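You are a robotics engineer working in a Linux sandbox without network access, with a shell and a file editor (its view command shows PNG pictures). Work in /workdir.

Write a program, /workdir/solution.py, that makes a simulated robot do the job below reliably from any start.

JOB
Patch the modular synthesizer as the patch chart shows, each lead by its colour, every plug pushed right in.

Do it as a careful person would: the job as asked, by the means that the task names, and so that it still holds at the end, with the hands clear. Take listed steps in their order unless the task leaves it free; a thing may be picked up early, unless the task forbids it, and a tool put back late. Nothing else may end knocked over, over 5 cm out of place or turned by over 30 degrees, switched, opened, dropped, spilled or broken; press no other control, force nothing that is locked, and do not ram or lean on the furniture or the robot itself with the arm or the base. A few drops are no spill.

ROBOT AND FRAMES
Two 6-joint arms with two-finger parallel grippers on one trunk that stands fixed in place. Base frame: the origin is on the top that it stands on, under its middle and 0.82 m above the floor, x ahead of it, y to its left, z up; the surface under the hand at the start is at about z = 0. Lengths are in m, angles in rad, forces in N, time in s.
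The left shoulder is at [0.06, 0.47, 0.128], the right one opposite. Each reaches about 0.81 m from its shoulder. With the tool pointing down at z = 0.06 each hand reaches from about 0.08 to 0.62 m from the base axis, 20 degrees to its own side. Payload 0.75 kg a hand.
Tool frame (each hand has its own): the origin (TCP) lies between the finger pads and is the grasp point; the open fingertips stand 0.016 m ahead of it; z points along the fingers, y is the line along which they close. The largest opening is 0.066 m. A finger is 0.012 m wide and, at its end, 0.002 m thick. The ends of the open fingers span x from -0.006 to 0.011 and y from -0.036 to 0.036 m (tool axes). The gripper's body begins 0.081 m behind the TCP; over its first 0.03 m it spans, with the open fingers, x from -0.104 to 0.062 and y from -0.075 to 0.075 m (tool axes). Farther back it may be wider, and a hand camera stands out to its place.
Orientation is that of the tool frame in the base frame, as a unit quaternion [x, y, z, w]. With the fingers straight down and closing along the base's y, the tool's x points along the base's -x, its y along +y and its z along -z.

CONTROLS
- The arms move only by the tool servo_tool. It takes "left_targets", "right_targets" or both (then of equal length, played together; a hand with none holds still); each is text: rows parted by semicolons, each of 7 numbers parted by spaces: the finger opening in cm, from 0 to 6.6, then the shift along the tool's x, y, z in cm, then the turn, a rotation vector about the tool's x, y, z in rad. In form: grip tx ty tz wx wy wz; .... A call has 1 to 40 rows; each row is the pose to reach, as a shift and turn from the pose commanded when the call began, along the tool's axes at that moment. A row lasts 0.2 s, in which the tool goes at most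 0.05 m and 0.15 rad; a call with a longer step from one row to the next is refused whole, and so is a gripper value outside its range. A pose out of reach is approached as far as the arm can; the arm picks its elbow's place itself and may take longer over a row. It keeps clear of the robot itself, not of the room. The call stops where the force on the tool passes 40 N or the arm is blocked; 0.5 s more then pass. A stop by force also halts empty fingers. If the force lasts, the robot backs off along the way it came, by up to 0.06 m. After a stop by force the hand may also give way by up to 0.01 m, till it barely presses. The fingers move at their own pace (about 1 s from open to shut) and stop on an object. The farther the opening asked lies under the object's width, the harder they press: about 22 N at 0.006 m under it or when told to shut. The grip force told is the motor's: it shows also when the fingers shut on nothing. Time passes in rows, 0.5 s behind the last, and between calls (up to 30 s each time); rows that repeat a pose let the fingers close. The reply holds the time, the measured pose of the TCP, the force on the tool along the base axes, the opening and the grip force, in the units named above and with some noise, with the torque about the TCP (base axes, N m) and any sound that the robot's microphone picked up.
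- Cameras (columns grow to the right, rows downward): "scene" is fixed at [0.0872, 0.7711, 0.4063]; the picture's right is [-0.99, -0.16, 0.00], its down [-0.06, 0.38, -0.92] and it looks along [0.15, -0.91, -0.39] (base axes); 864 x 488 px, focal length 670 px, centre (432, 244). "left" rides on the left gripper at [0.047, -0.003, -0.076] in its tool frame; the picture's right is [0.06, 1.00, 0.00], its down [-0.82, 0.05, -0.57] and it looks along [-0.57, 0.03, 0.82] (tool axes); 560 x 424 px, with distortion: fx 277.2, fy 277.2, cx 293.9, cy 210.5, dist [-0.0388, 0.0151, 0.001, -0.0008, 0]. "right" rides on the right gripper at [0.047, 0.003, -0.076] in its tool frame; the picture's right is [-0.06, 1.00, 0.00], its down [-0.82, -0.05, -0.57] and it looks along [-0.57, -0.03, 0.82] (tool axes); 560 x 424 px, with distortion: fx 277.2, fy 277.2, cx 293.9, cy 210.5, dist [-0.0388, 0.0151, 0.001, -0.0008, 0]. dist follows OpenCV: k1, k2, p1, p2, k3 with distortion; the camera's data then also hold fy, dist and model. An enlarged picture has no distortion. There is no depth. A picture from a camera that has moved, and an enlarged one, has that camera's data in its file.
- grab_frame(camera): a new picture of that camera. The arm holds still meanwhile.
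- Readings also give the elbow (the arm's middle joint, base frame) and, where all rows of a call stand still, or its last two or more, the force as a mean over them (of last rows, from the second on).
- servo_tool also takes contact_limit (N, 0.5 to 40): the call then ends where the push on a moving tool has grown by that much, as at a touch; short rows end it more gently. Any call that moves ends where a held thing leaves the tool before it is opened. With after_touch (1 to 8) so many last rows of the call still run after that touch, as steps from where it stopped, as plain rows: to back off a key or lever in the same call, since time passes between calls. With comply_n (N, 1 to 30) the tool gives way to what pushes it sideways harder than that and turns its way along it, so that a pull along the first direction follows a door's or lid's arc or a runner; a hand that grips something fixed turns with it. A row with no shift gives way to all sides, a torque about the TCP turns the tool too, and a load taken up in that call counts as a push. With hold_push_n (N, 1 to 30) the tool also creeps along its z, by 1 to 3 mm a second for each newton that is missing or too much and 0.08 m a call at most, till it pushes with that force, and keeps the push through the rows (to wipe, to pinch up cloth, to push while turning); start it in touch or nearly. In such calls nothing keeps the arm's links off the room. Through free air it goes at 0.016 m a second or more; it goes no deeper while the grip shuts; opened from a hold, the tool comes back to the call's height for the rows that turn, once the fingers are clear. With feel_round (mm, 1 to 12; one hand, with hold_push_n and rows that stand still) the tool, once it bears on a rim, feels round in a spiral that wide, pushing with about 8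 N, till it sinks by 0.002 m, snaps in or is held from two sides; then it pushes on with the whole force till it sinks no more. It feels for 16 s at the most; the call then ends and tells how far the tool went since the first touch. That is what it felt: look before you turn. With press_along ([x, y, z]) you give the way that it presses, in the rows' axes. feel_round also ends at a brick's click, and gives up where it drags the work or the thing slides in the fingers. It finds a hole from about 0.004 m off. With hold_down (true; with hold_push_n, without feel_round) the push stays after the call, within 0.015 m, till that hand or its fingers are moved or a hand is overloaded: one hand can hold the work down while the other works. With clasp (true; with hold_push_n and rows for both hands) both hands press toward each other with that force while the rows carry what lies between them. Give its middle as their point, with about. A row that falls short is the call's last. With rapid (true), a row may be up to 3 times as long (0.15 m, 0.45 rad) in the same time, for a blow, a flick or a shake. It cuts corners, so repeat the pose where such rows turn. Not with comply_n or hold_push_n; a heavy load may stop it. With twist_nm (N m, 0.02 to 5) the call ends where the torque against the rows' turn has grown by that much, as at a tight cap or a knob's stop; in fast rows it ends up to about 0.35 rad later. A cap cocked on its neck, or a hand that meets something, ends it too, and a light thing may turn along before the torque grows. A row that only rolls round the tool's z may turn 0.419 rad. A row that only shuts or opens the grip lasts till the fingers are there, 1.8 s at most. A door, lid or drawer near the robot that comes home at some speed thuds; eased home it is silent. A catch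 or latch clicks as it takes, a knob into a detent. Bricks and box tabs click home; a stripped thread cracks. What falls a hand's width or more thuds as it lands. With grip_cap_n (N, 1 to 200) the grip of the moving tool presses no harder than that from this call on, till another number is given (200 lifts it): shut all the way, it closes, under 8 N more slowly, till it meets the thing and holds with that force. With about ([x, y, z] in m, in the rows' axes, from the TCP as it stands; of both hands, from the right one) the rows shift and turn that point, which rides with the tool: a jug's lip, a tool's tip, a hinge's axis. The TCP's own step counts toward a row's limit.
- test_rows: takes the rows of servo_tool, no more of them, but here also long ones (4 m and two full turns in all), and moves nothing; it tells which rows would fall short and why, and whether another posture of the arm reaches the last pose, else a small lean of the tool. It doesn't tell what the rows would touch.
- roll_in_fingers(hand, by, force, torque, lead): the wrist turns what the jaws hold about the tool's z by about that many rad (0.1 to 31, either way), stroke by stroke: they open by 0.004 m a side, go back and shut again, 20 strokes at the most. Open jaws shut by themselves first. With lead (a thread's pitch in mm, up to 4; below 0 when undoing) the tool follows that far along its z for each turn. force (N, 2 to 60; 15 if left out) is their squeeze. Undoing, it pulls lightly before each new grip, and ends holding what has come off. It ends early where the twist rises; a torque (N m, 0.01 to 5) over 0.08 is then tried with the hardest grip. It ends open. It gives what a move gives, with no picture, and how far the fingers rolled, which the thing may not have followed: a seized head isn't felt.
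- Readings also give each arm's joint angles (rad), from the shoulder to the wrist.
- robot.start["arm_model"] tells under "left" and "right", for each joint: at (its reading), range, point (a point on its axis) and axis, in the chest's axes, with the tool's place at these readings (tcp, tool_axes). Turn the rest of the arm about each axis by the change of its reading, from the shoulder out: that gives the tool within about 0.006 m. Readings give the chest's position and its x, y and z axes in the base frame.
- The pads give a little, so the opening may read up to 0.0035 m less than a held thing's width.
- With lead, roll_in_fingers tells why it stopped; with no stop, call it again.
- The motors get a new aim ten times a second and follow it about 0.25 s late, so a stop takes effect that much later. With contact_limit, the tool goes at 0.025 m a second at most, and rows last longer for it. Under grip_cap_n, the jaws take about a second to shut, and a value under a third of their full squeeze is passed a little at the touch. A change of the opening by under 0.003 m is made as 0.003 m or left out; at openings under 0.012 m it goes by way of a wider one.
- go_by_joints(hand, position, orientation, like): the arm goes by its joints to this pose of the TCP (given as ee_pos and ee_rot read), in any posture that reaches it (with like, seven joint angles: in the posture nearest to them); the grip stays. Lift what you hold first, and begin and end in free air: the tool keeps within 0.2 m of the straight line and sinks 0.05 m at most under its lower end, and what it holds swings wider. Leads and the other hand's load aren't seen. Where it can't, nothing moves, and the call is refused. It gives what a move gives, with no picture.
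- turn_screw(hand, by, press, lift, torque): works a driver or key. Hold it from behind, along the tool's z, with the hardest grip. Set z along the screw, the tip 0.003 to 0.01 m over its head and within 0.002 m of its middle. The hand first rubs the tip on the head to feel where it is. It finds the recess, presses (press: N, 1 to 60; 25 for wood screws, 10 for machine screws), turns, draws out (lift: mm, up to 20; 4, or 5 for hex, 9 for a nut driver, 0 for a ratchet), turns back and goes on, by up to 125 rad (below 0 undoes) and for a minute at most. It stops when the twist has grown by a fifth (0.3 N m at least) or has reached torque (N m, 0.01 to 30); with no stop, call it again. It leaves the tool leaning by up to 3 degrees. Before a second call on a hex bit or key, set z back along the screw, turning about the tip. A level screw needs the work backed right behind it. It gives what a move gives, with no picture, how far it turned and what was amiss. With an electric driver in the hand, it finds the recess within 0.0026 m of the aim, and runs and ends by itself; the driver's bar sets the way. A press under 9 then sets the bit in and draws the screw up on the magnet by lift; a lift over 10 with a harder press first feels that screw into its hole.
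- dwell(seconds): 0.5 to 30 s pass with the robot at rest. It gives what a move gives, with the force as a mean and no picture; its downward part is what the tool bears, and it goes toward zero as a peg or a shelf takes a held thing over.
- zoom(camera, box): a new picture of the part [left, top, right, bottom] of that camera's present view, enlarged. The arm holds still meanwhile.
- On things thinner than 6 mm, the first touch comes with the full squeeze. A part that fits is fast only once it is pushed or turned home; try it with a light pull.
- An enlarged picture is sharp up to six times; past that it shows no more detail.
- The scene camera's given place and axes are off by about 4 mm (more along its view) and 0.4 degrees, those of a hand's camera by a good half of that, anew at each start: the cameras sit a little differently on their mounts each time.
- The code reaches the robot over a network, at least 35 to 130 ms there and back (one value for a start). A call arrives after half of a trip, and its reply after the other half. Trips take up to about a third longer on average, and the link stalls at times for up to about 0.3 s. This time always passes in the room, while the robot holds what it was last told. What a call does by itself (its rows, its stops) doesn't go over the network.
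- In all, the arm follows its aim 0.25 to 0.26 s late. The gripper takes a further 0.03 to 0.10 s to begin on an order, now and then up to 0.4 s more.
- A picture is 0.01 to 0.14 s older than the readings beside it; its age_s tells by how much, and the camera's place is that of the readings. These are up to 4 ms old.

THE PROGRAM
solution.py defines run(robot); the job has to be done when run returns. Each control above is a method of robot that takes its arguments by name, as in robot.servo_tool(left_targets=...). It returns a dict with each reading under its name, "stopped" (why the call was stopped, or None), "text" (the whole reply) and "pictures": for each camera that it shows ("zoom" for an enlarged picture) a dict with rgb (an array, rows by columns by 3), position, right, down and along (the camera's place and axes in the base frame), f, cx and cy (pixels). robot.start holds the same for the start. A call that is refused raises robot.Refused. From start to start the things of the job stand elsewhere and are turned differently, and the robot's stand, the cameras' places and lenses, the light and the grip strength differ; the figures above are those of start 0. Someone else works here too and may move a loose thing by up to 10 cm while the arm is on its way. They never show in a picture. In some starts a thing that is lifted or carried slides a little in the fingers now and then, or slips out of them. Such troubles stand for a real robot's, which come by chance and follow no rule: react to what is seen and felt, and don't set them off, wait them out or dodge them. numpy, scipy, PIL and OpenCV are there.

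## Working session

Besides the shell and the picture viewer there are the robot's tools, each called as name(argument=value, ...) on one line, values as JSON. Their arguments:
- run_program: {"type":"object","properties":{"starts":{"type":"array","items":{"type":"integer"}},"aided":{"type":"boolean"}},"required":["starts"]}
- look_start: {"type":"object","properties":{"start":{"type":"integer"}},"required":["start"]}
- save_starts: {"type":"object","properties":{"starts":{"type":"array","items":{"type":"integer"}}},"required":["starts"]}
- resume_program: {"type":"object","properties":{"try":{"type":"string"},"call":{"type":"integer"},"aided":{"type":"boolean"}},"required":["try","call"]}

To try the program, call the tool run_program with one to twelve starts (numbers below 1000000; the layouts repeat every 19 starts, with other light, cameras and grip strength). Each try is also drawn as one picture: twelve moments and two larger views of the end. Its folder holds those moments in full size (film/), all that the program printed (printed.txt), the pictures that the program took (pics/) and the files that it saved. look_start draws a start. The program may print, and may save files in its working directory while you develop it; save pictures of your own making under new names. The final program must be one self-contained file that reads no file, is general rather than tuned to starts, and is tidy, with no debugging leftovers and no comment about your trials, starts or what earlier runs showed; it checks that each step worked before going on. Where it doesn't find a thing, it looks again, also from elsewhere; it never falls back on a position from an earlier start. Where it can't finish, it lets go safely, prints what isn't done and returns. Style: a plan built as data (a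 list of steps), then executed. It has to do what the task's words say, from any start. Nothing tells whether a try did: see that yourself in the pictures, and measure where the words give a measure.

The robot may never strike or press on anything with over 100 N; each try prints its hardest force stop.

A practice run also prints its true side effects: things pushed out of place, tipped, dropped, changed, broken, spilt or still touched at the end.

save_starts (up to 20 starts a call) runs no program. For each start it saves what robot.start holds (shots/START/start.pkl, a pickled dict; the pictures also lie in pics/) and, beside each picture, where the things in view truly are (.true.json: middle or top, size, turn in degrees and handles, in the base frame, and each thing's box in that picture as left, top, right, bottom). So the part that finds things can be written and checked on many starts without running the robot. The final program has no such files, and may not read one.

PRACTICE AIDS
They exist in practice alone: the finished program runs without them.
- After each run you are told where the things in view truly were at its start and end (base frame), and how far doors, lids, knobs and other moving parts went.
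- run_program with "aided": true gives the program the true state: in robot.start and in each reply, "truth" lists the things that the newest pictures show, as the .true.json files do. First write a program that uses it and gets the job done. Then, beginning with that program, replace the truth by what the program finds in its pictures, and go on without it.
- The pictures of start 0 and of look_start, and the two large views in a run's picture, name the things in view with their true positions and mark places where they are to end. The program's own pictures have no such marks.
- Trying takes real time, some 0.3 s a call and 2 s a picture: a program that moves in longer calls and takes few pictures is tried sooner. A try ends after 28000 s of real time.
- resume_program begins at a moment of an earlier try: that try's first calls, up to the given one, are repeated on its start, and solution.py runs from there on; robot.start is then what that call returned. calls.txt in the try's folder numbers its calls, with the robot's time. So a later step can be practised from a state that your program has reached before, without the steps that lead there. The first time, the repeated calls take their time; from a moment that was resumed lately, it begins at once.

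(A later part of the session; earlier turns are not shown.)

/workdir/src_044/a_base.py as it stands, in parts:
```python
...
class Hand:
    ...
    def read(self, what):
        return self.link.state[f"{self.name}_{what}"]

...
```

View /workdir/runs/045_start59/film.png

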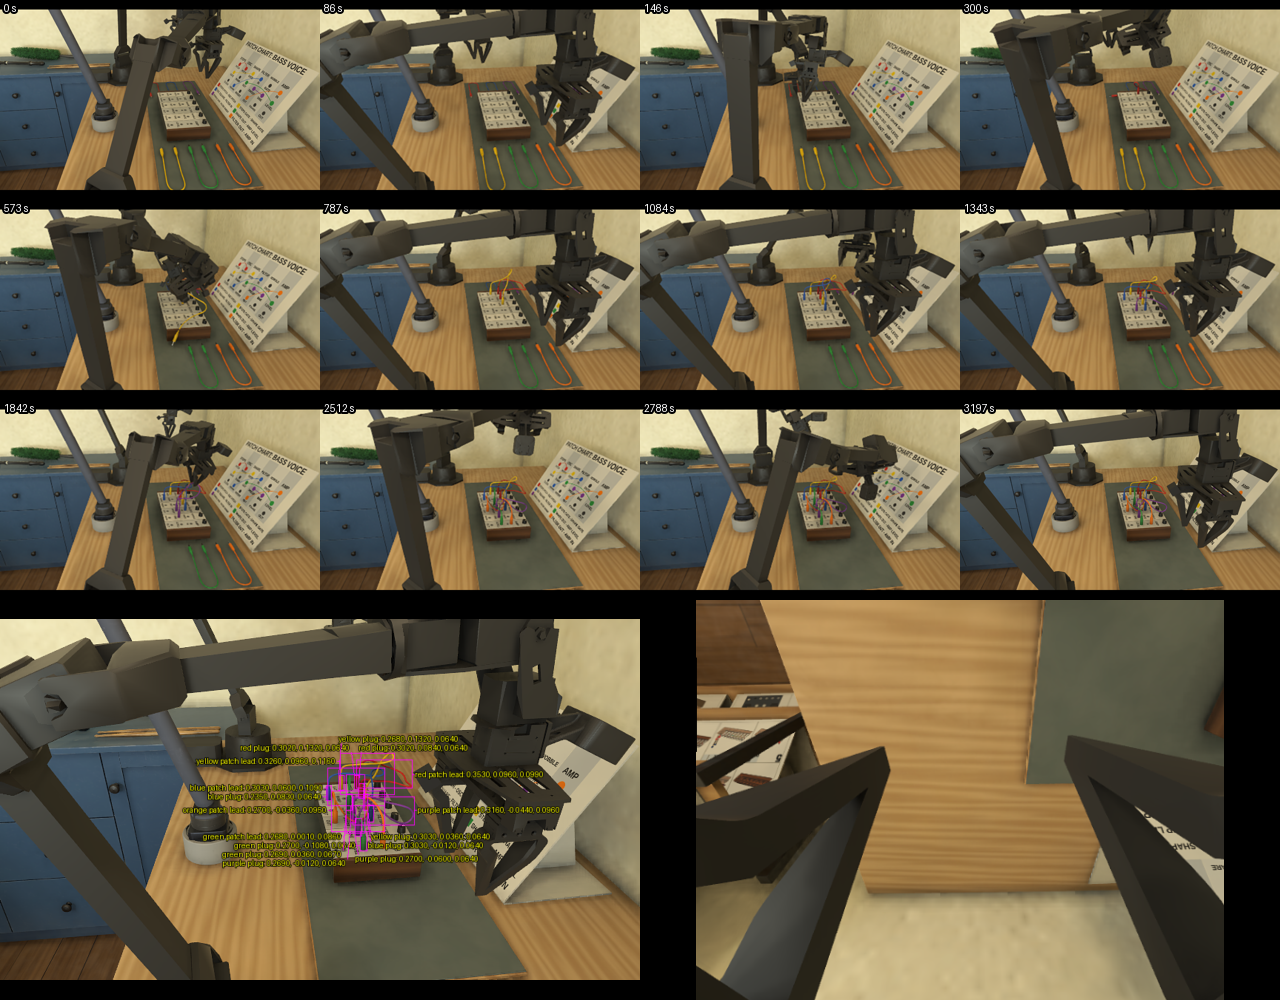

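```bash
cd /workdir; cat src/d_plug.py
```

```text
# ---------------------------------------------------------------- seeing plugs

# A plug's pose is a pair: the middle of its shoulder, where the pin leaves the barrel, and the
# way its pin points.
PIN, BARREL, RELIEF, PIN_RADIUS, BARREL_RADIUS = 0.0137, 0.024, 0.0095, 0.00175, 0.005
FLANK = np.r_[np.c_[np.linspace(0.001, 0.022, 15), np.full(15, BARREL_RADIUS)],
              np.c_[np.linspace(0.0255, 0.0325, 6), np.linspace(0.0037, 0.0029, 6)]]
RIMS = [(0.0, BARREL_RADIUS, (0.1, 0.3, 0.45, 0.55, 0.65, 0.75, 0.85), 1),
        (BARREL, 0.0047, (0.9,), -1), (BARREL + RELIEF, 0.0028, (0.8,), -1)]


def middle_of(plug):
    return plug[0] - plug[1] * BARREL / 2


def to_world(pose, plug):
    return pose[0] + apply(pose[1], plug[0]), apply(pose[1], plug[1])


def to_tool(pose, plug):
    return (plug[0] - pose[0]) @ pose[1], plug[1] @ pose[1]


def chroma(rgb, white):
    """Colours as complex numbers: the angle is the hue and the length the saturation."""
    balanced = rgb / white * white.mean()
    arrow = balanced @ np.exp(2j * np.pi * np.arange(3) / 3)
    top = balanced.max(-1)
    return arrow / (np.abs(arrow) + 1e-6) * (top - balanced.min(-1)) / (top + 4)


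def is_warm(colour):
    """Whether a colour is among the reds and yellows, whose hues lie close together."""
    return -0.3 < np.angle(colour) < 1.2


def likeness(view, colour):
    """How much each pixel has of a colour: about 1 on a lead of that colour."""
    if not hasattr(view, "chroma"):
        smooth = cv2.GaussianBlur(view.rgb.astype(np.float32), (0, 0), 0.8)
        view.chroma, view.light = chroma(smooth, view.white), (smooth / view.white).max(2).astype(np.float32)
    ratio = view.chroma / colour
    tolerance = 0.2 if is_warm(colour) else 0.4 + 1.5 * beyond(0.35, view.light)
    return (np.minimum(np.abs(ratio), 1.1) * np.exp(-(np.angle(ratio) / tolerance) ** 4)).astype(np.float32)


def outline(plug, eye, flanks=FLANK, rims=RIMS):
    """Points on the outline of a plug as seen from `eye`, and the outward ways."""
    shoulder, axis = plug
    sight = unit(shoulder - eye)
    side, ahead, slant = unit(np.cross(axis, sight)), unit(axis - (axis @ sight) * sight), axis @ sight
    bulge = np.cross(side, axis) * np.sign(np.cross(side, axis) @ ahead + 1e-9)
    points = [shoulder - flanks[:, :1] * axis + sign * flanks[:, 1:] * side for sign in (1, -1)]
    ways = [np.tile(sign * side, (len(flanks), 1)) for sign in (1, -1)]
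    for back, radius, sines, sign in rims:
        sin = np.r_[sines, np.negative(sines)][:, None]
        cos = sign * np.sqrt(1 - sin ** 2)
        points.append(shoulder - back * axis + radius * (sin * side + cos * bulge))
        ways.append(sin * abs(slant) * side + cos * ahead)
    points, ways = np.vstack(points), np.vstack(ways)
    rays = unit(points - eye)
    return points, unit(ways - np.sum(ways * rays, 1, keepdims=True) * rays)


def pin_outline(plug, eye):
    """The same for the pin, as far as the barrel doesn't hide it."""
    slant = min(plug[1] @ unit(plug[0] - eye), 0.87)
    first = 0.001 + BARREL_RADIUS * max(slant, 0.0) / np.sqrt(1 - slant ** 2)
    flanks = np.c_[-np.linspace(first, PIN - 0.002, 9), np.full(9, PIN_RADIUS)]
    return outline(plug, eye, flanks, [(-PIN, 0.0008, (0.1, 0.3, 0.5), 1)])


def in_sight(view, points):
    """Which points lie in the picture and behind no part of either hand."""
    back = unit(view.place - points)
    seen = view.shows(view.project(points), 2)
    for pose, opening in view.hands:
        seen &= ~gripper(opening).blocks(into(pose, points + 0.001 * back), into(pose, view.place - 0.025 * back))
    return seen


def edges(view, image, points, ways, reach, either=False):
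    """How far outward of each point the image falls off (or changes `either` way), and how clearly."""
    if len(points) == 0:
        return np.zeros(0), np.zeros(0)
    steps = np.linspace(-reach, reach, 41)
    profile = view.sample(image, points[:, None] + steps[:, None] * ways[:, None])
    slope = np.gradient(ndimage.gaussian_filter1d(profile, 1.5, axis=1), axis=1)
    fall = np.abs(slope) if either else np.maximum(-slope, 0)
    peak = np.argmax((np.sqrt(fall) if either else fall) * np.exp(-(steps / reach) ** 2), axis=1)
    near = np.abs(steps - steps[peak, None]) <= max(reach / 4, 0.0003)
    return (fall * near) @ steps / (np.sum(fall * near, 1) + 1e-9), np.abs(np.sum(slope * near, 1))


def fit_plug(views, colour, guess, doubt=(0.004, 0.004, 0.15), reach=0.003, pin=False):
    """Fit a plug's outline to the views, from a guess whose place, height and way are off by about `doubt`.

    Returns the pose as the first view places it and, for each view, the shares of the outline in
    sight that were found: of the coloured part, of its rims and, if asked for, of the pin.  The
    other cameras may be a little out of place.
    """
    count, size = len(views), 6 + 4 * len(views)
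    parts = [(i, outline, likeness(view, colour)) for i, view in enumerate(views)]
    if pin:
        parts += [(i, pin_outline, 4 * np.log(cv2.GaussianBlur(view.grey(), (0, 0), 1.0) + 10))
                  for i, view in enumerate(views)]
    plug, slack = guess, np.zeros((count, 4))
    spread = np.r_[np.repeat(doubt, (2, 1, 3)), [1e-5, 1e-5, 1e-5, 0.0002],
                   np.tile([0.0004, 0.0004, 0.0004, 0.0002], count - 1)]
    for reach in (reach, reach, 0.6 * reach, 0.0012, 0.0008, 0.0008):
        centre, rows, found = middle_of(plug), [], []
        for k, (i, shape, image) in enumerate(parts):
            points, ways = shape(plug, views[i].place)
            seen = in_sight(views[i], points)
            if shape is pin_outline:
                seen &= views[i].sample(np.abs(views[i].chroma), (points + 0.001 * ways)[None])[0] < 0.4
            points, ways = points[seen], ways[seen]
            rows.append(np.zeros((len(points), size)))
            rows[-1][:, :6] = np.c_[ways, np.cross(points - centre, ways)]
            rows[-1][:, 6 + 4 * i:10 + 4 * i] = np.c_[ways, np.full(len(ways), shape is outline)]
            miss, clarity = edges(views[i], image, points + slack[i, :3], ways, reach, shape is pin_outline)
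            found.append([miss + ways @ slack[i, :3], clarity, np.full(len(ways), k),
                          np.flatnonzero(seen) >= 2 * len(FLANK)])
        rows, (misses, clarity, part, on_rim) = np.vstack(rows), np.hstack(found)
        back = np.r_[middle_of(guess) - centre, np.cross(plug[1], guess[1]), np.zeros(size - 6)]
        weight = clear = (clarity > 0.2) * 1.0
        for scale in (reach / 2, reach / 4, reach / 6):
            info = rows.T @ (rows * weight[:, None]) / scale ** 2 + np.diag(spread ** -2.0)
            x = np.linalg.solve(info, rows.T @ (misses * weight) / scale ** 2 + back / spread ** 2)
            weight = clear / (1 + ((rows @ x - misses) / scale) ** 2) ** 2
        axis, slack = turn(x[3:6]) @ plug[1], x[6:].reshape(-1, 4)
        plug = centre + x[:3] + axis * BARREL / 2, axis
    good = clear * (np.abs(rows @ x - misses) < 0.0003)

    def shares(first, among, least):
        return np.array([good[among & (part == k)].sum() / max(np.sum(among & (part == k)), least)
                         for k in range(first, first + count)])

    return plug, (shares(0, True, 20), shares(0, on_rim > 0, 10), shares(count, True, 20))


# Places on and beside a plug, as (behind the shoulder, aside), and what their colour counts for it.
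PATTERN = np.array([(0.001 * back, 0.001 * side, weight) for backs, sides, weight in (
    ((2, 7, 12, 17, 22), (-3.3, 3.3), 0.07), ((12, 27, 31, 36), (0,), 0.075),
    ((2, 7, 12, 17, 22), (-7.5, 7.5), -0.06), ((29, 34), (-5.8, 5.8), -0.06), ((-5, -9), (-2.5, 0, 2.5), -0.07))
    for back in backs for side in sides])


def plug_scores(views, images, middles, axes):
    """How well the two best views show plugs at these poses: up to 1."""
    scores = []
    for view, image in zip(views, images):
        sides = unit(np.cross(axes, middles - view.place))
        points = (middles[:, None] + (BARREL / 2 - PATTERN[:, :1]) * axes[:, None] + PATTERN[:, 1:2] * sides[:, None])
        scores.append(view.sample(image, points) @ PATTERN[:, 2])
    second, first = np.sort(scores, 0)[-2:]
    return 0.7 * second + 0.3 * first


def standing_out(image, radius):
    """A likeness less what is wider than a plug of so many pixels' radius: wood has the hue of an orange lead."""
    window = np.ones((2 * int(1.7 * radius) + 1,) * 2, np.uint8)
    ground = np.minimum(cv2.morphologyEx(image, cv2.MORPH_OPEN, window), 0.65)
    return (image - ground) / (1 - ground)


def search_plugs(views, colour, near, within, least=0.7):
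    """The poses at which two or more views show a plug of this colour near a point, best first."""
    rng, radii = np.random.default_rng(0), [BARREL_RADIUS * view.focal[0] / norm(near - view.place) for view in views]
    images = [standing_out(likeness(view, colour), radius) for view, radius in zip(views, radii)]
    ways, found = unit(rng.normal(size=(150, 3)) * [1, 1, 0.7]), []
    for view, image, radius in zip(views, images, radii):
        thick = cv2.GaussianBlur(image, (0, 0), 0.9 * radius)
        peaks = np.argwhere((thick == ndimage.maximum_filter(thick, int(3 * radius) + 1)) & (thick > 0.36))
        for v, u in sorted(peaks, key=lambda peak: -thick[tuple(peak)])[:6]:
            line = view.place + np.arange(0.06, 0.6, 0.003)[:, None] * view.rays([[u, v]])
            line = line[(line[:, 2] > 0.002) & (norm(line - near) < within)]
            if len(line):
                line = line[np.sort([w.sample(i, line[None])[0] for w, i in zip(views, images)], 0)[-2] > 0.3][:200]
            if len(line) == 0:
                continue
            middles, axes = np.repeat(line, len(ways), 0), np.tile(ways, (len(line), 1))
            for size in (1.0, 0.6, 0.35, 0.2, 0.0):
                scores = plug_scores(views, images, middles, axes)
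                best = np.repeat(np.argsort(-scores)[:20], 40)
                middles = middles[best] + size * rng.normal(0, 0.003, (len(best), 3))
                axes = unit(axes[best] + size * rng.normal(0, 0.25, (len(best), 3)))
            found.append((scores.max(), (middles[0] + axes[0] * BARREL / 2, axes[0])))
    plugs = []
    for score, plug in sorted(found, key=lambda item: -item[0]):
        if score > least and all(norm(middle_of(plug) - middle_of(other)) > 0.011 for other in plugs):
            plugs.append(plug)
    return plugs


def measure_plug(views, colour, guess):
    """The exact pose of a plug that is about at `guess`; None if the views don't show one there."""
    def refined(start):
        plug, shares = fit_plug(views, colour, fit_plug(views, colour, start, reach=0.004)[0])
        return plug, np.sort(shares[0])[-2:]

    plug, found = refined(guess)
    if found[0] < 0.55:
        for other, shares in map(refined, search_plugs(views, colour, middle_of(guess), 0.03, 0.55)[:2]):
            if shares[0] > 0.5 and shares.sum() > max(found.sum() + 0.2, 1.25):
                plug, found = other, shares
    return plug if found[0] > 0.25 and found[1] > 0.5 else None


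def measure_pin(views, colour, guess):
    """The exact pose of a held plug whose pin stands out against the panel, and whether it is sure.

    The first view is the holder's own, which leaves the plug's distance and slant in doubt.
    """
    sight, tip = unit(guess[0] - views[0].place), guess[0] + PIN * guess[1]
    side, fits = unit(np.cross(guess[1], sight)), []
    for depth, tilt in itertools.product((0.0, -0.002, 0.002), (0.0, -0.1, 0.1)):
        axis = spin(side, tilt) @ guess[1]
        fits.append(fit_plug(views, colour, (tip + depth * sight - PIN * axis, axis),
                             (0.003, 0.003, 0.1), 0.0015, pin=True))
    plug, (barrel, _, pin) = max(fits, key=lambda fit: np.sum(fit[1][0] + fit[1][2]))
    return plug, np.sum((pin > 0.65) & (barrel > 0.4)) >= 2


def measure_seat(views, colour, place):
    """How far a plug stands out of the jack at `place`; None if no view shows that.

    Only views from the side count, and only if they show the rim against the panel, with no cord along it.
    """
    heights = []
    for view in views:
        fits = [fit_plug([view], colour, (place + z * UP, -UP), (0.0002, 0.003, 0.02), 0.0015)
                for z in np.arange(0, 0.014, 0.0025) if unit(view.place - place)[2] < 0.92]
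        plug, (whole, rims, _) = max(fits, key=lambda fit: fit[1][0] + fit[1][1], default=(None, (0, 0, 0)))
        if whole > 0.5 and rims > 0.7:
            rim, ways = outline(plug, view.place, FLANK[:0], RIMS[:1])
            if np.median(view.sample(np.abs(view.chroma), (rim + 0.0015 * ways)[None])) < 0.35:
                heights.append(plug[0][2] - place[2])
    return max(np.mean(heights), max(heights) - 0.001) if heights else None
```

```bash
cd /workdir; python3 - <<'E'
import re
L=open('runs/045_start59/calls.txt').read().splitlines()
out=[]
for l in L:
    p=l.split()
    if not p or not p[0].isdigit(): print(l); continue
    n=int(p[0])
    if n>1020 and p[3]!='servo_tool': out.append(f"{n}:{p[3][0]}@{float(p[1]):.0f}")
print(' '.join(out))
E
cat runs/045_start59/pics/993_zoom.json; cat dev/sv.py; ls dev
```

```text
1032:z@1746 1033:z@1746 1050:g@1770 1053:z@1773 1057:z@1779 1070:z@1795 1071:z@1795 1075:z@1798 1076:z@1798 1081:g@1811 1085:g@1820 1088:g@1824 1101:g@1859 1104:g@1862 1107:g@1868 1110:z@1877 1114:z@1886 1128:z@1906 1129:z@1906 1145:z@1930 1146:z@1930 1161:g@1955 1164:z@1958 1168:z@1966 1183:z@1984 1184:z@1984 1188:z@1988 1189:z@1988 1195:g@2004 1198:g@2010 1202:g@2020 1205:z@2030 1209:z@2037 1233:z@2072 1234:z@2072 1252:z@2100 1253:z@2100 1267:g@2118 1270:z@2121 1273:z@2126 1288:z@2144 1289:z@2144 1293:z@2147 1294:z@2147 1300:g@2163 1303:g@2168 1306:g@2173 1309:g@2180 1313:g@2189 1316:z@2196 1320:z@2205 1338:z@2232 1339:z@2232 1365:z@2264 1366:z@2264 1380:g@2288 1385:z@2292 1389:z@2299 1402:z@2314 1403:z@2315 1407:z@2318 1408:z@2318 1415:g@2339 1418:g@2344 1422:g@2352 1426:z@2369 1430:z@2378 1455:z@2410 1456:z@2410 1479:g@2436 1483:z@2440 1488:z@2452 1491:z@2459 1494:z@2465 1508:z@2483 1509:z@2483 1513:z@2486 1514:z@2487 1523:g@2508 1526:g@2513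 1529:g@2517 1532:z@2525 1535:z@2529 1538:z@2535 1542:z@2544 1550:z@2564 1551:z@2564 1572:z@2586 1573:z@2586 1577:z@2590 1578:z@2590 1583:g@2603 1587:g@2611 1590:g@2615 1593:g@2625 1596:g@2632 1600:z@2642 1603:z@2646 1608:z@2661 1612:z@2669 1616:z@2680 1619:z@2688 1623:z@2697 1627:z@2704 1630:z@2710 1634:z@2719 1638:z@2729 1642:z@2737 1645:z@2744 1649:z@2754 1653:z@2762 1657:z@2772 1661:z@2781 1668:z@2799 1669:z@2799 1682:z@2813 1683:z@2813 1687:z@2816 1688:z@2816 1694:g@2832 1698:g@2839 1701:g@2843 1704:g@2851 1707:g@2858 1710:z@2866 1714:z@2872 1717:z@2880 1720:z@2886 1723:z@2893 1727:z@2902 1731:z@2910 1735:z@2917 1739:z@2924 1742:z@2930 1745:z@2937 1748:z@2943 1752:z@2951 1755:z@2956 1759:z@2966 1762:z@2970 1766:z@2978 1770:z@2987 1774:z@2998 1778:z@3007 1785:z@3026 1786:z@3026 1802:z@3042 1803:z@3042 1807:z@3046 1808:z@3046 1813:g@3060 1816:g@3064 1820:g@3072 1823:g@3081 1827:g@3089 1831:z@3099 1836:z@3112 1840:z@3124 1844:z@3132 1847:z@3138 1851:z@3145 1855:z@3154 1858:z@3159 1861:z@3164 1865:z@3174 1869:z@3181
{"position": [0.371, 0.0874, 0.2733], "right": [-0.8573, 0.5027, 0.1111], "down": [0.4299, 0.8179, -0.3825], "along": [-0.2832, -0.2802, -0.9173], "f": 1507.5, "cx": 317.5, "cy": 689.4, "age_s": 0.045}exec(open('/workdir/dev/lib.py').read())
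run=sys.argv[1]; cols=int(sys.argv[2]); w=int(sys.argv[3]); ims=[]
for a in sys.argv[4:]:
    if a[0]=='s':
        for f in sorted(glob.glob(f'/workdir/runs/{run}*/{a}*.jpg')):
            im=cv2.imread(f); im=(255*(im/255.)**.75).astype(np.uint8); im=cv2.resize(im,(w,im.shape[0]*w//im.shape[1]),interpolation=cv2.INTER_AREA); cv2.putText(im,os.path.basename(f)[:-4],(3,14),0,.5,(255,255,255),1); ims.append(im)
        continue
    lo,_,hi=a.partition('-')
    for n in range(int(lo),int(hi or lo)+1):
        v=V(run,n); im=draw_plug(v,v.fit) if getattr(v,'fit',None) is not None else (255*(v.rgb[:,:,::-1]/255.)**.75).astype(np.uint8)
        im=draw_cords(v,im.copy()); im=cv2.resize(im,(w,im.shape[0]*w//im.shape[1]),interpolation=cv2.INTER_AREA); cv2.putText(im,f'{n} {v.handname}',(3,14),0,.5,(255,255,255),1); ims.append(im)
tile(ims,cols)
an1.py
an10.py
an11.py
an12.py
an13.py
an2.py
an3.py
an4.py
an5.py
an6.py
an7.py
an8.py
an9.py
build.sh
calib.py
cords.py
e1.py
e10.py
e11.py
e12.py
e2.py
e20.py
e3.py
e30.py
e31.py
e32.py
e33.py
e34.py
e4.py
e5.py
e6.py
e7.py
e8.py
e9.py
ed.py
kin.py
lib.py
lib0.py
lib1.py
mech.py
mont.py
moves.py
p1.py
pre.py
showfit.py
sv.py
t1.py
t2.py
t3.py
unused.py
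wrap.py
wrapl.py
x1.py
```

```bash
cd /workdir; cat > dev/pv.py <<'E'
import sys,glob,cv2,numpy as np
run=sys.argv[1]; cols=int(sys.argv[2]); w=int(sys.argv[3]); ims=[]
for a in sys.argv[4:]:
    lo,_,hi=a.partition('-')
    for n in range(int(lo),int(hi or lo)+1):
        for f in glob.glob(f'/workdir/runs/{run}/pics/{n:03d}_*.png'):
            im=cv2.imread(f); im=(255*(im/255.)**.75).astype(np.uint8); h=w*424//560
            im=cv2.resize(im,(w,h),interpolation=cv2.INTER_AREA); cv2.putText(im,f.split('/')[-1][:-4],(3,14),0,.5,(255,255,255),1); ims.append(im)
while len(ims)%cols: ims.append(ims[0]*0)
cv2.imwrite('/workdir/tmp/m.png',np.vstack([np.hstack(ims[i:i+cols]) for i in range(0,len(ims),cols)]))
E
python3 dev/pv.py 045_start59 4 400 1380-1408 1530-1578
```

```text
(no output)
```

View /workdir/tmp/m.png

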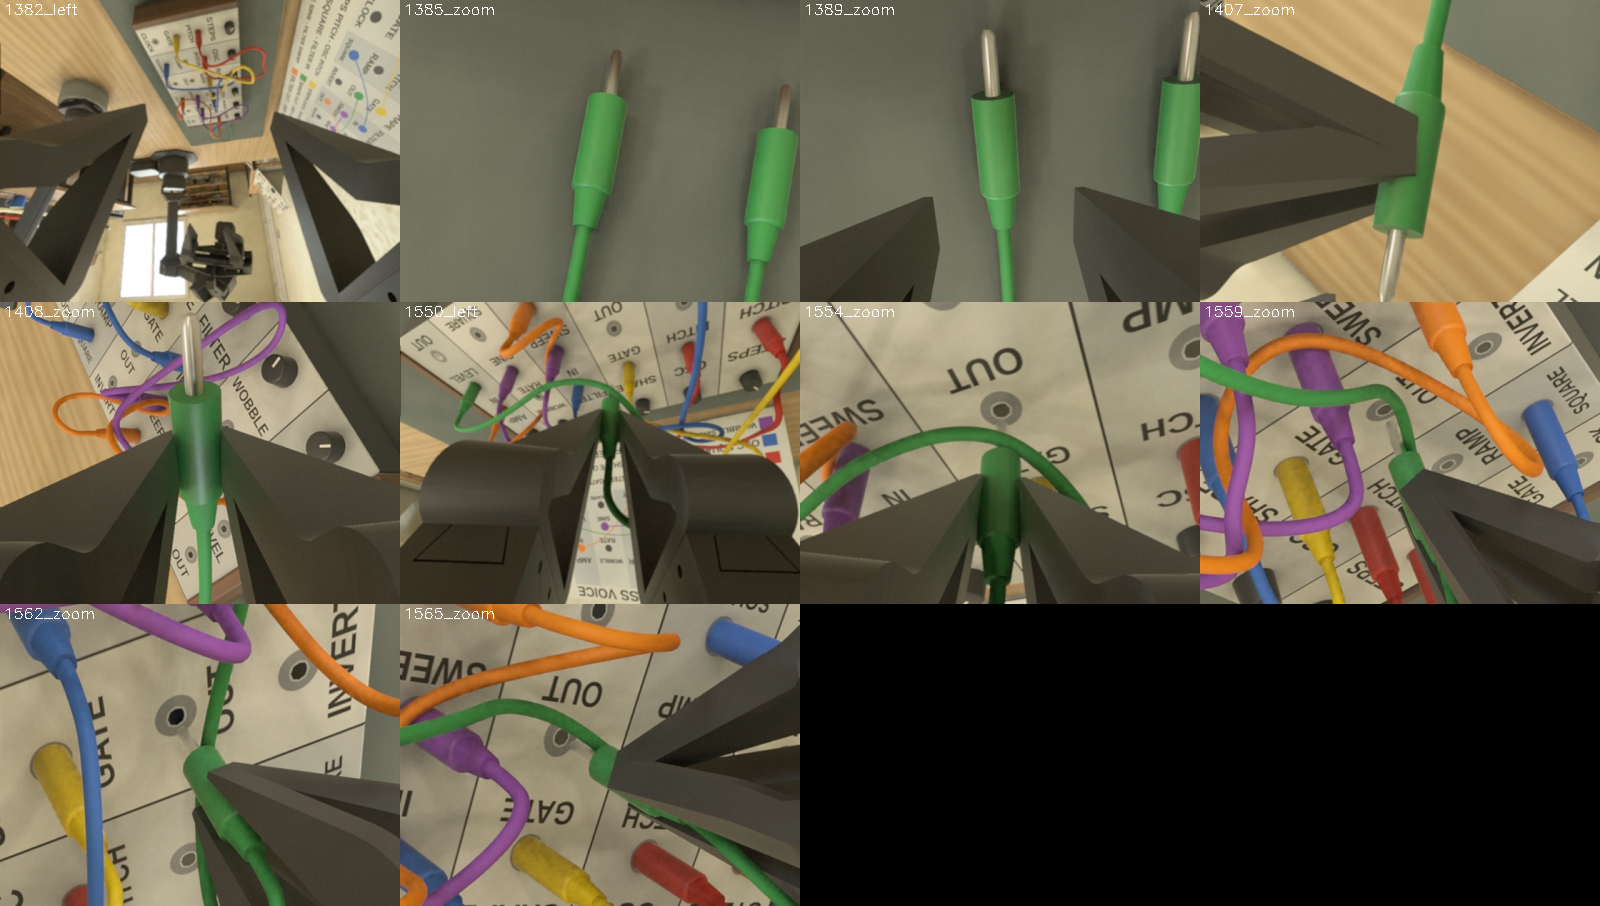

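```bash
cd /workdir; ls runs/045_start59/pics | grep png | sort -n | awk -F_ '$1>1565' | tr '\n' ' '; python3 dev/pv.py 045_start59 4 400 1566-1720
```

```text
1579_zoom.png 1580_zoom.png 1584_zoom.png 1585_zoom.png 1594_right.png 1598_left.png 1601_right.png 1604_zoom.png 1607_zoom.png 1610_zoom.png 1614_zoom.png 1622_zoom.png 1623_zoom.png 1644_zoom.png 1645_zoom.png 1649_zoom.png 1650_zoom.png 1655_right.png 1659_left.png 1662_left.png 1665_right.png 1668_right.png 1672_zoom.png 1676_zoom.png 1681_zoom.png 1685_zoom.png 1689_zoom.png 1692_zoom.png 1696_zoom.png 1700_zoom.png 1703_zoom.png 1707_zoom.png 1711_zoom.png 1715_zoom.png 1718_zoom.png 1722_zoom.png 1726_zoom.png 1730_zoom.png 1734_zoom.png 1742_zoom.png 1743_zoom.png 1756_zoom.png 1757_zoom.png 1761_zoom.png 1762_zoom.png 1768_right.png 1772_left.png 1775_left.png 1778_right.png 1781_right.png 1784_zoom.png 1788_zoom.png 1791_zoom.png 1794_zoom.png 1797_zoom.png 1801_zoom.png 1805_zoom.png 1809_zoom.png 1813_zoom.png 1816_zoom.png 1820_zoom.png 1823_zoom.png 1827_zoom.png 1830_zoom.png 1834_zoom.png 1837_zoom.png 1841_zoom.png 1845_zoom.png 1849_zoom.png 1853_zoom.png 1860_zoom.png 1861_zoom.png 1877_zoom.png 1878_zoom.png 1882_zoom.png 1883_zoom.png 1888_right.png 1891_right.png 1895_left.png 1898_left.png 1902_right.png 1907_zoom.png 1912_zoom.png 1916_zoom.png 1920_zoom.png 1923_zoom.png 1927_zoom.png 1931_zoom.png 1934_zoom.png 1937_zoom.png 1941_zoom.png 1945_zoom.png 
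```

View /workdir/tmp/m.png

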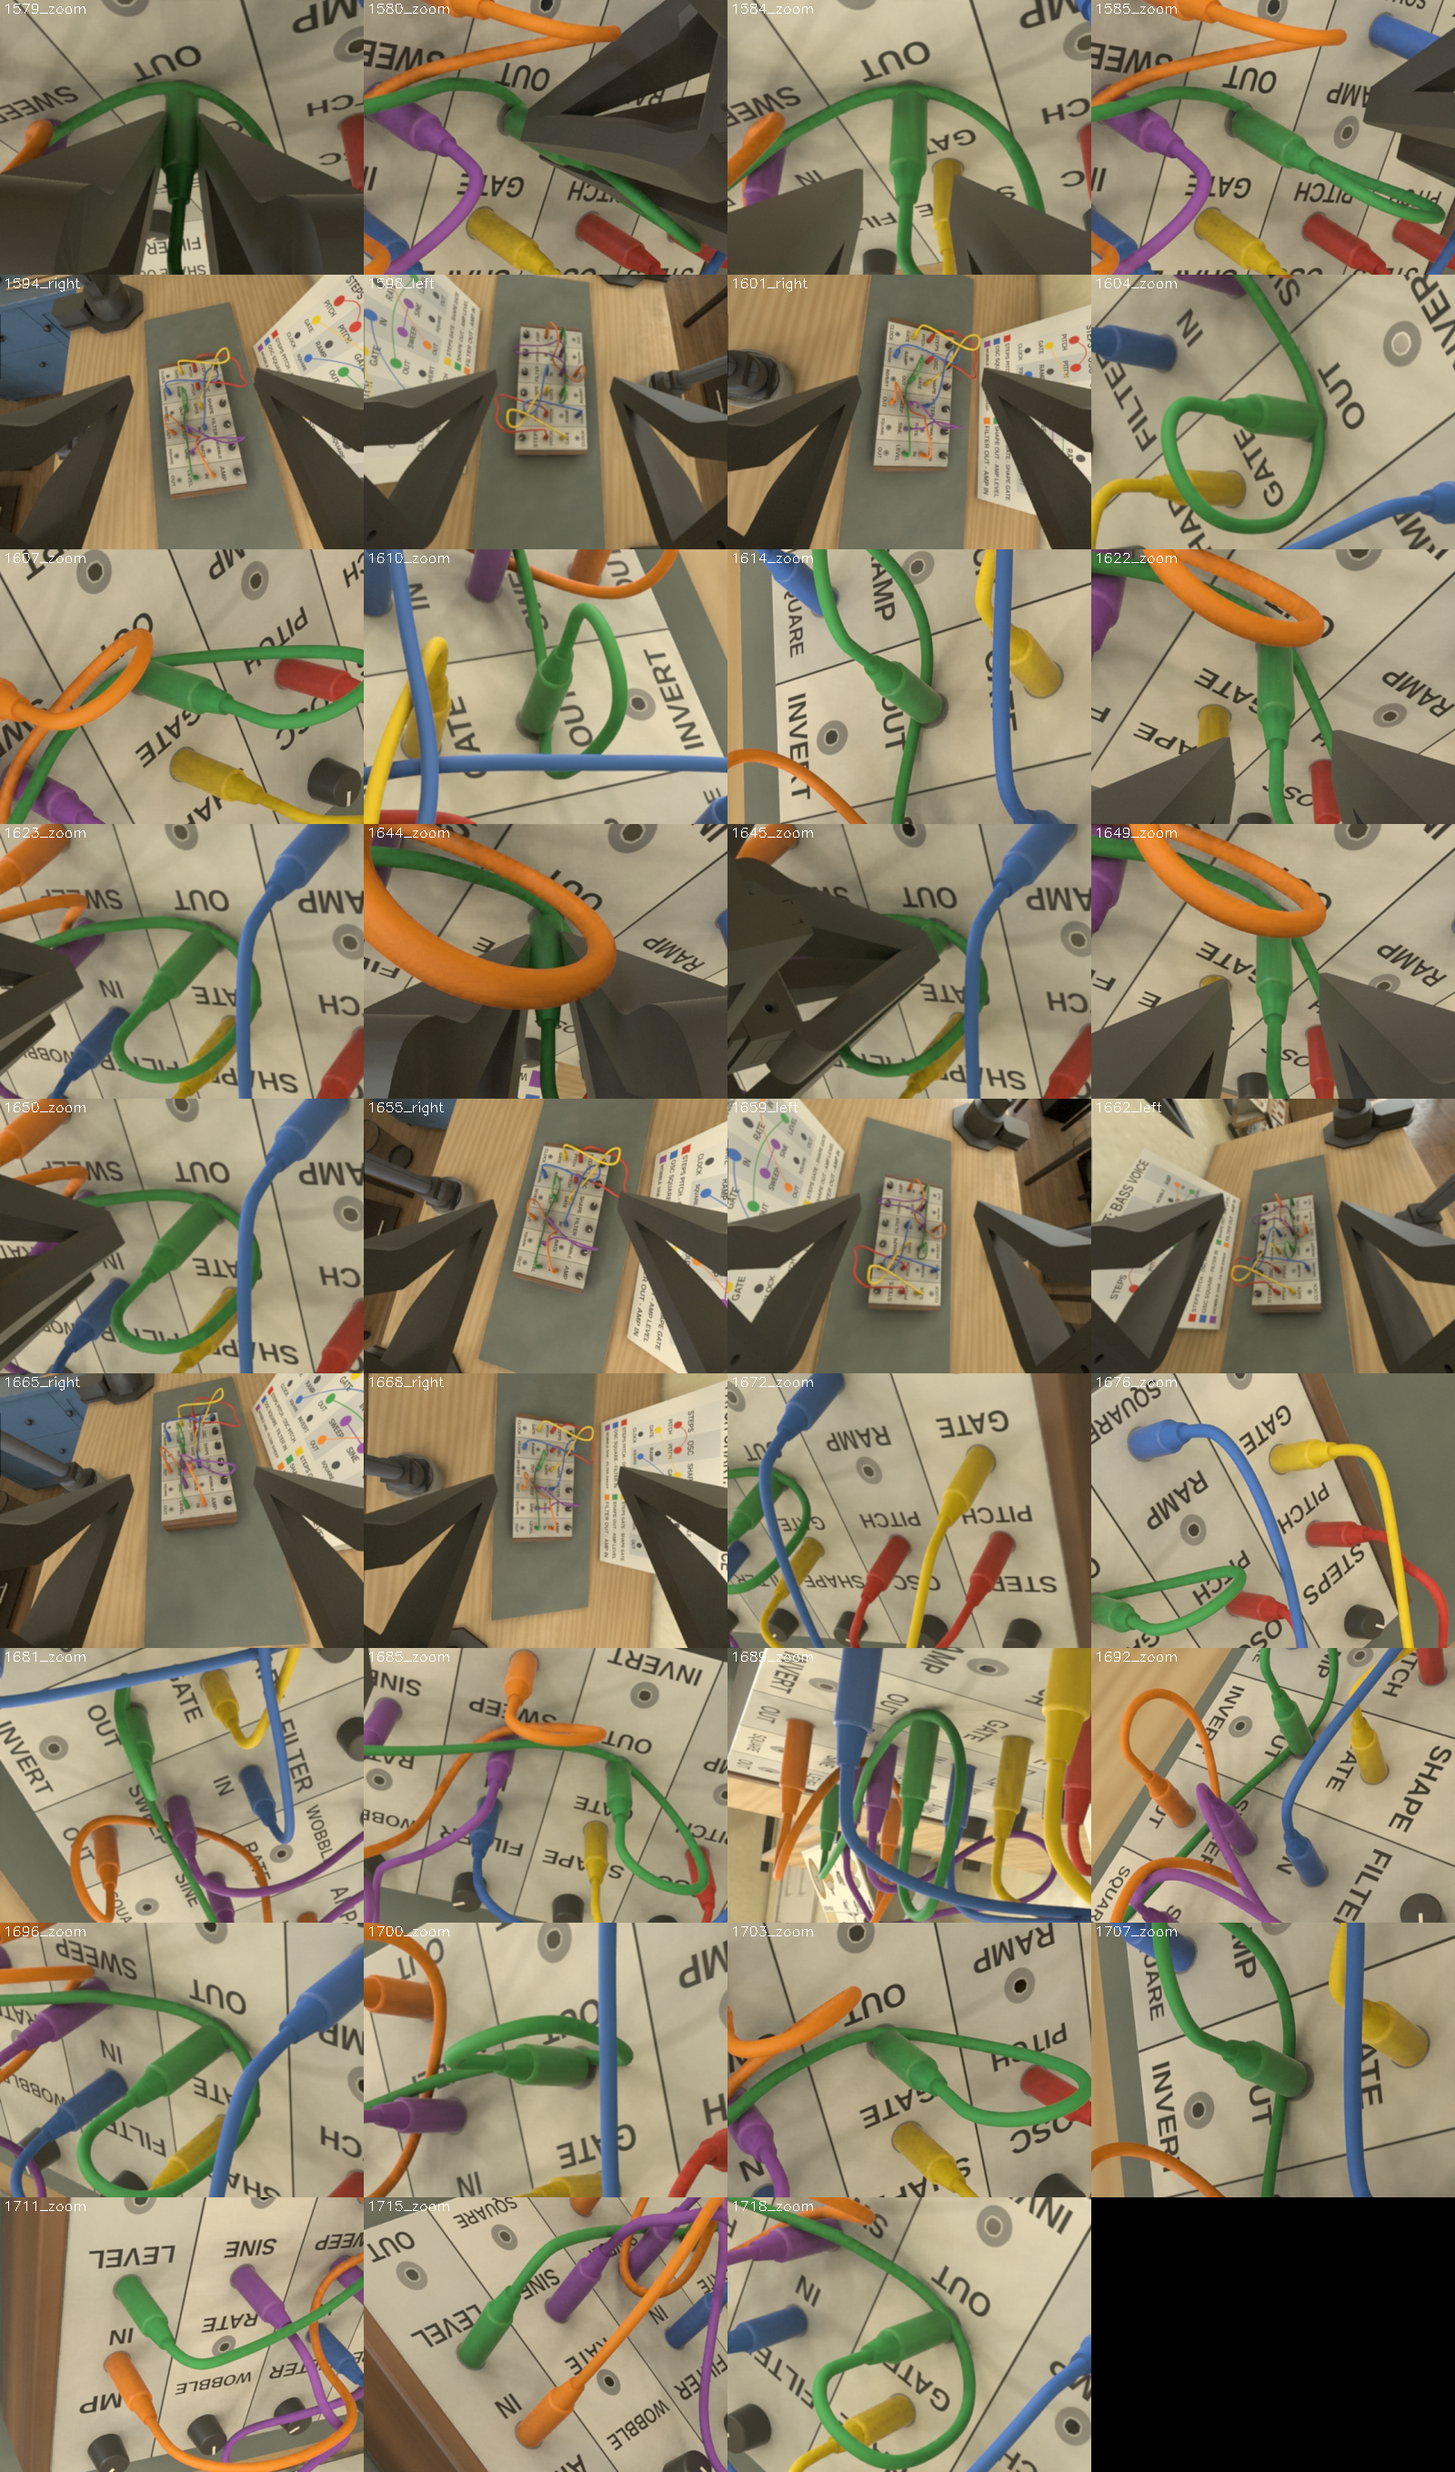

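```bash
cd /workdir; ls runs/045_start59/pics | grep png | sort -n | awk -F_ '$1>690 && $1<1000' | tr '\n' ' '; python3 dev/pv.py 045_start59 5 320 800-915
```

```text
698_zoom.png 699_zoom.png 703_zoom.png 704_zoom.png 711_left.png 714_right.png 717_right.png 730_left.png 734_left.png 737_right.png 749_right.png 752_right.png 756_left.png 759_left.png 762_zoom.png 767_zoom.png 783_zoom.png 784_zoom.png 809_right.png 812_zoom.png 815_zoom.png 823_zoom.png 824_zoom.png 828_zoom.png 829_zoom.png 834_left.png 837_left.png 840_left.png 844_left.png 848_left.png 851_left.png 856_left.png 860_left.png 864_zoom.png 868_zoom.png 888_left.png 891_left.png 894_right.png 899_left.png 904_right.png 908_zoom.png 913_zoom.png 941_zoom.png 942_zoom.png 967_right.png 970_zoom.png 974_zoom.png 992_zoom.png 993_zoom.png 
```

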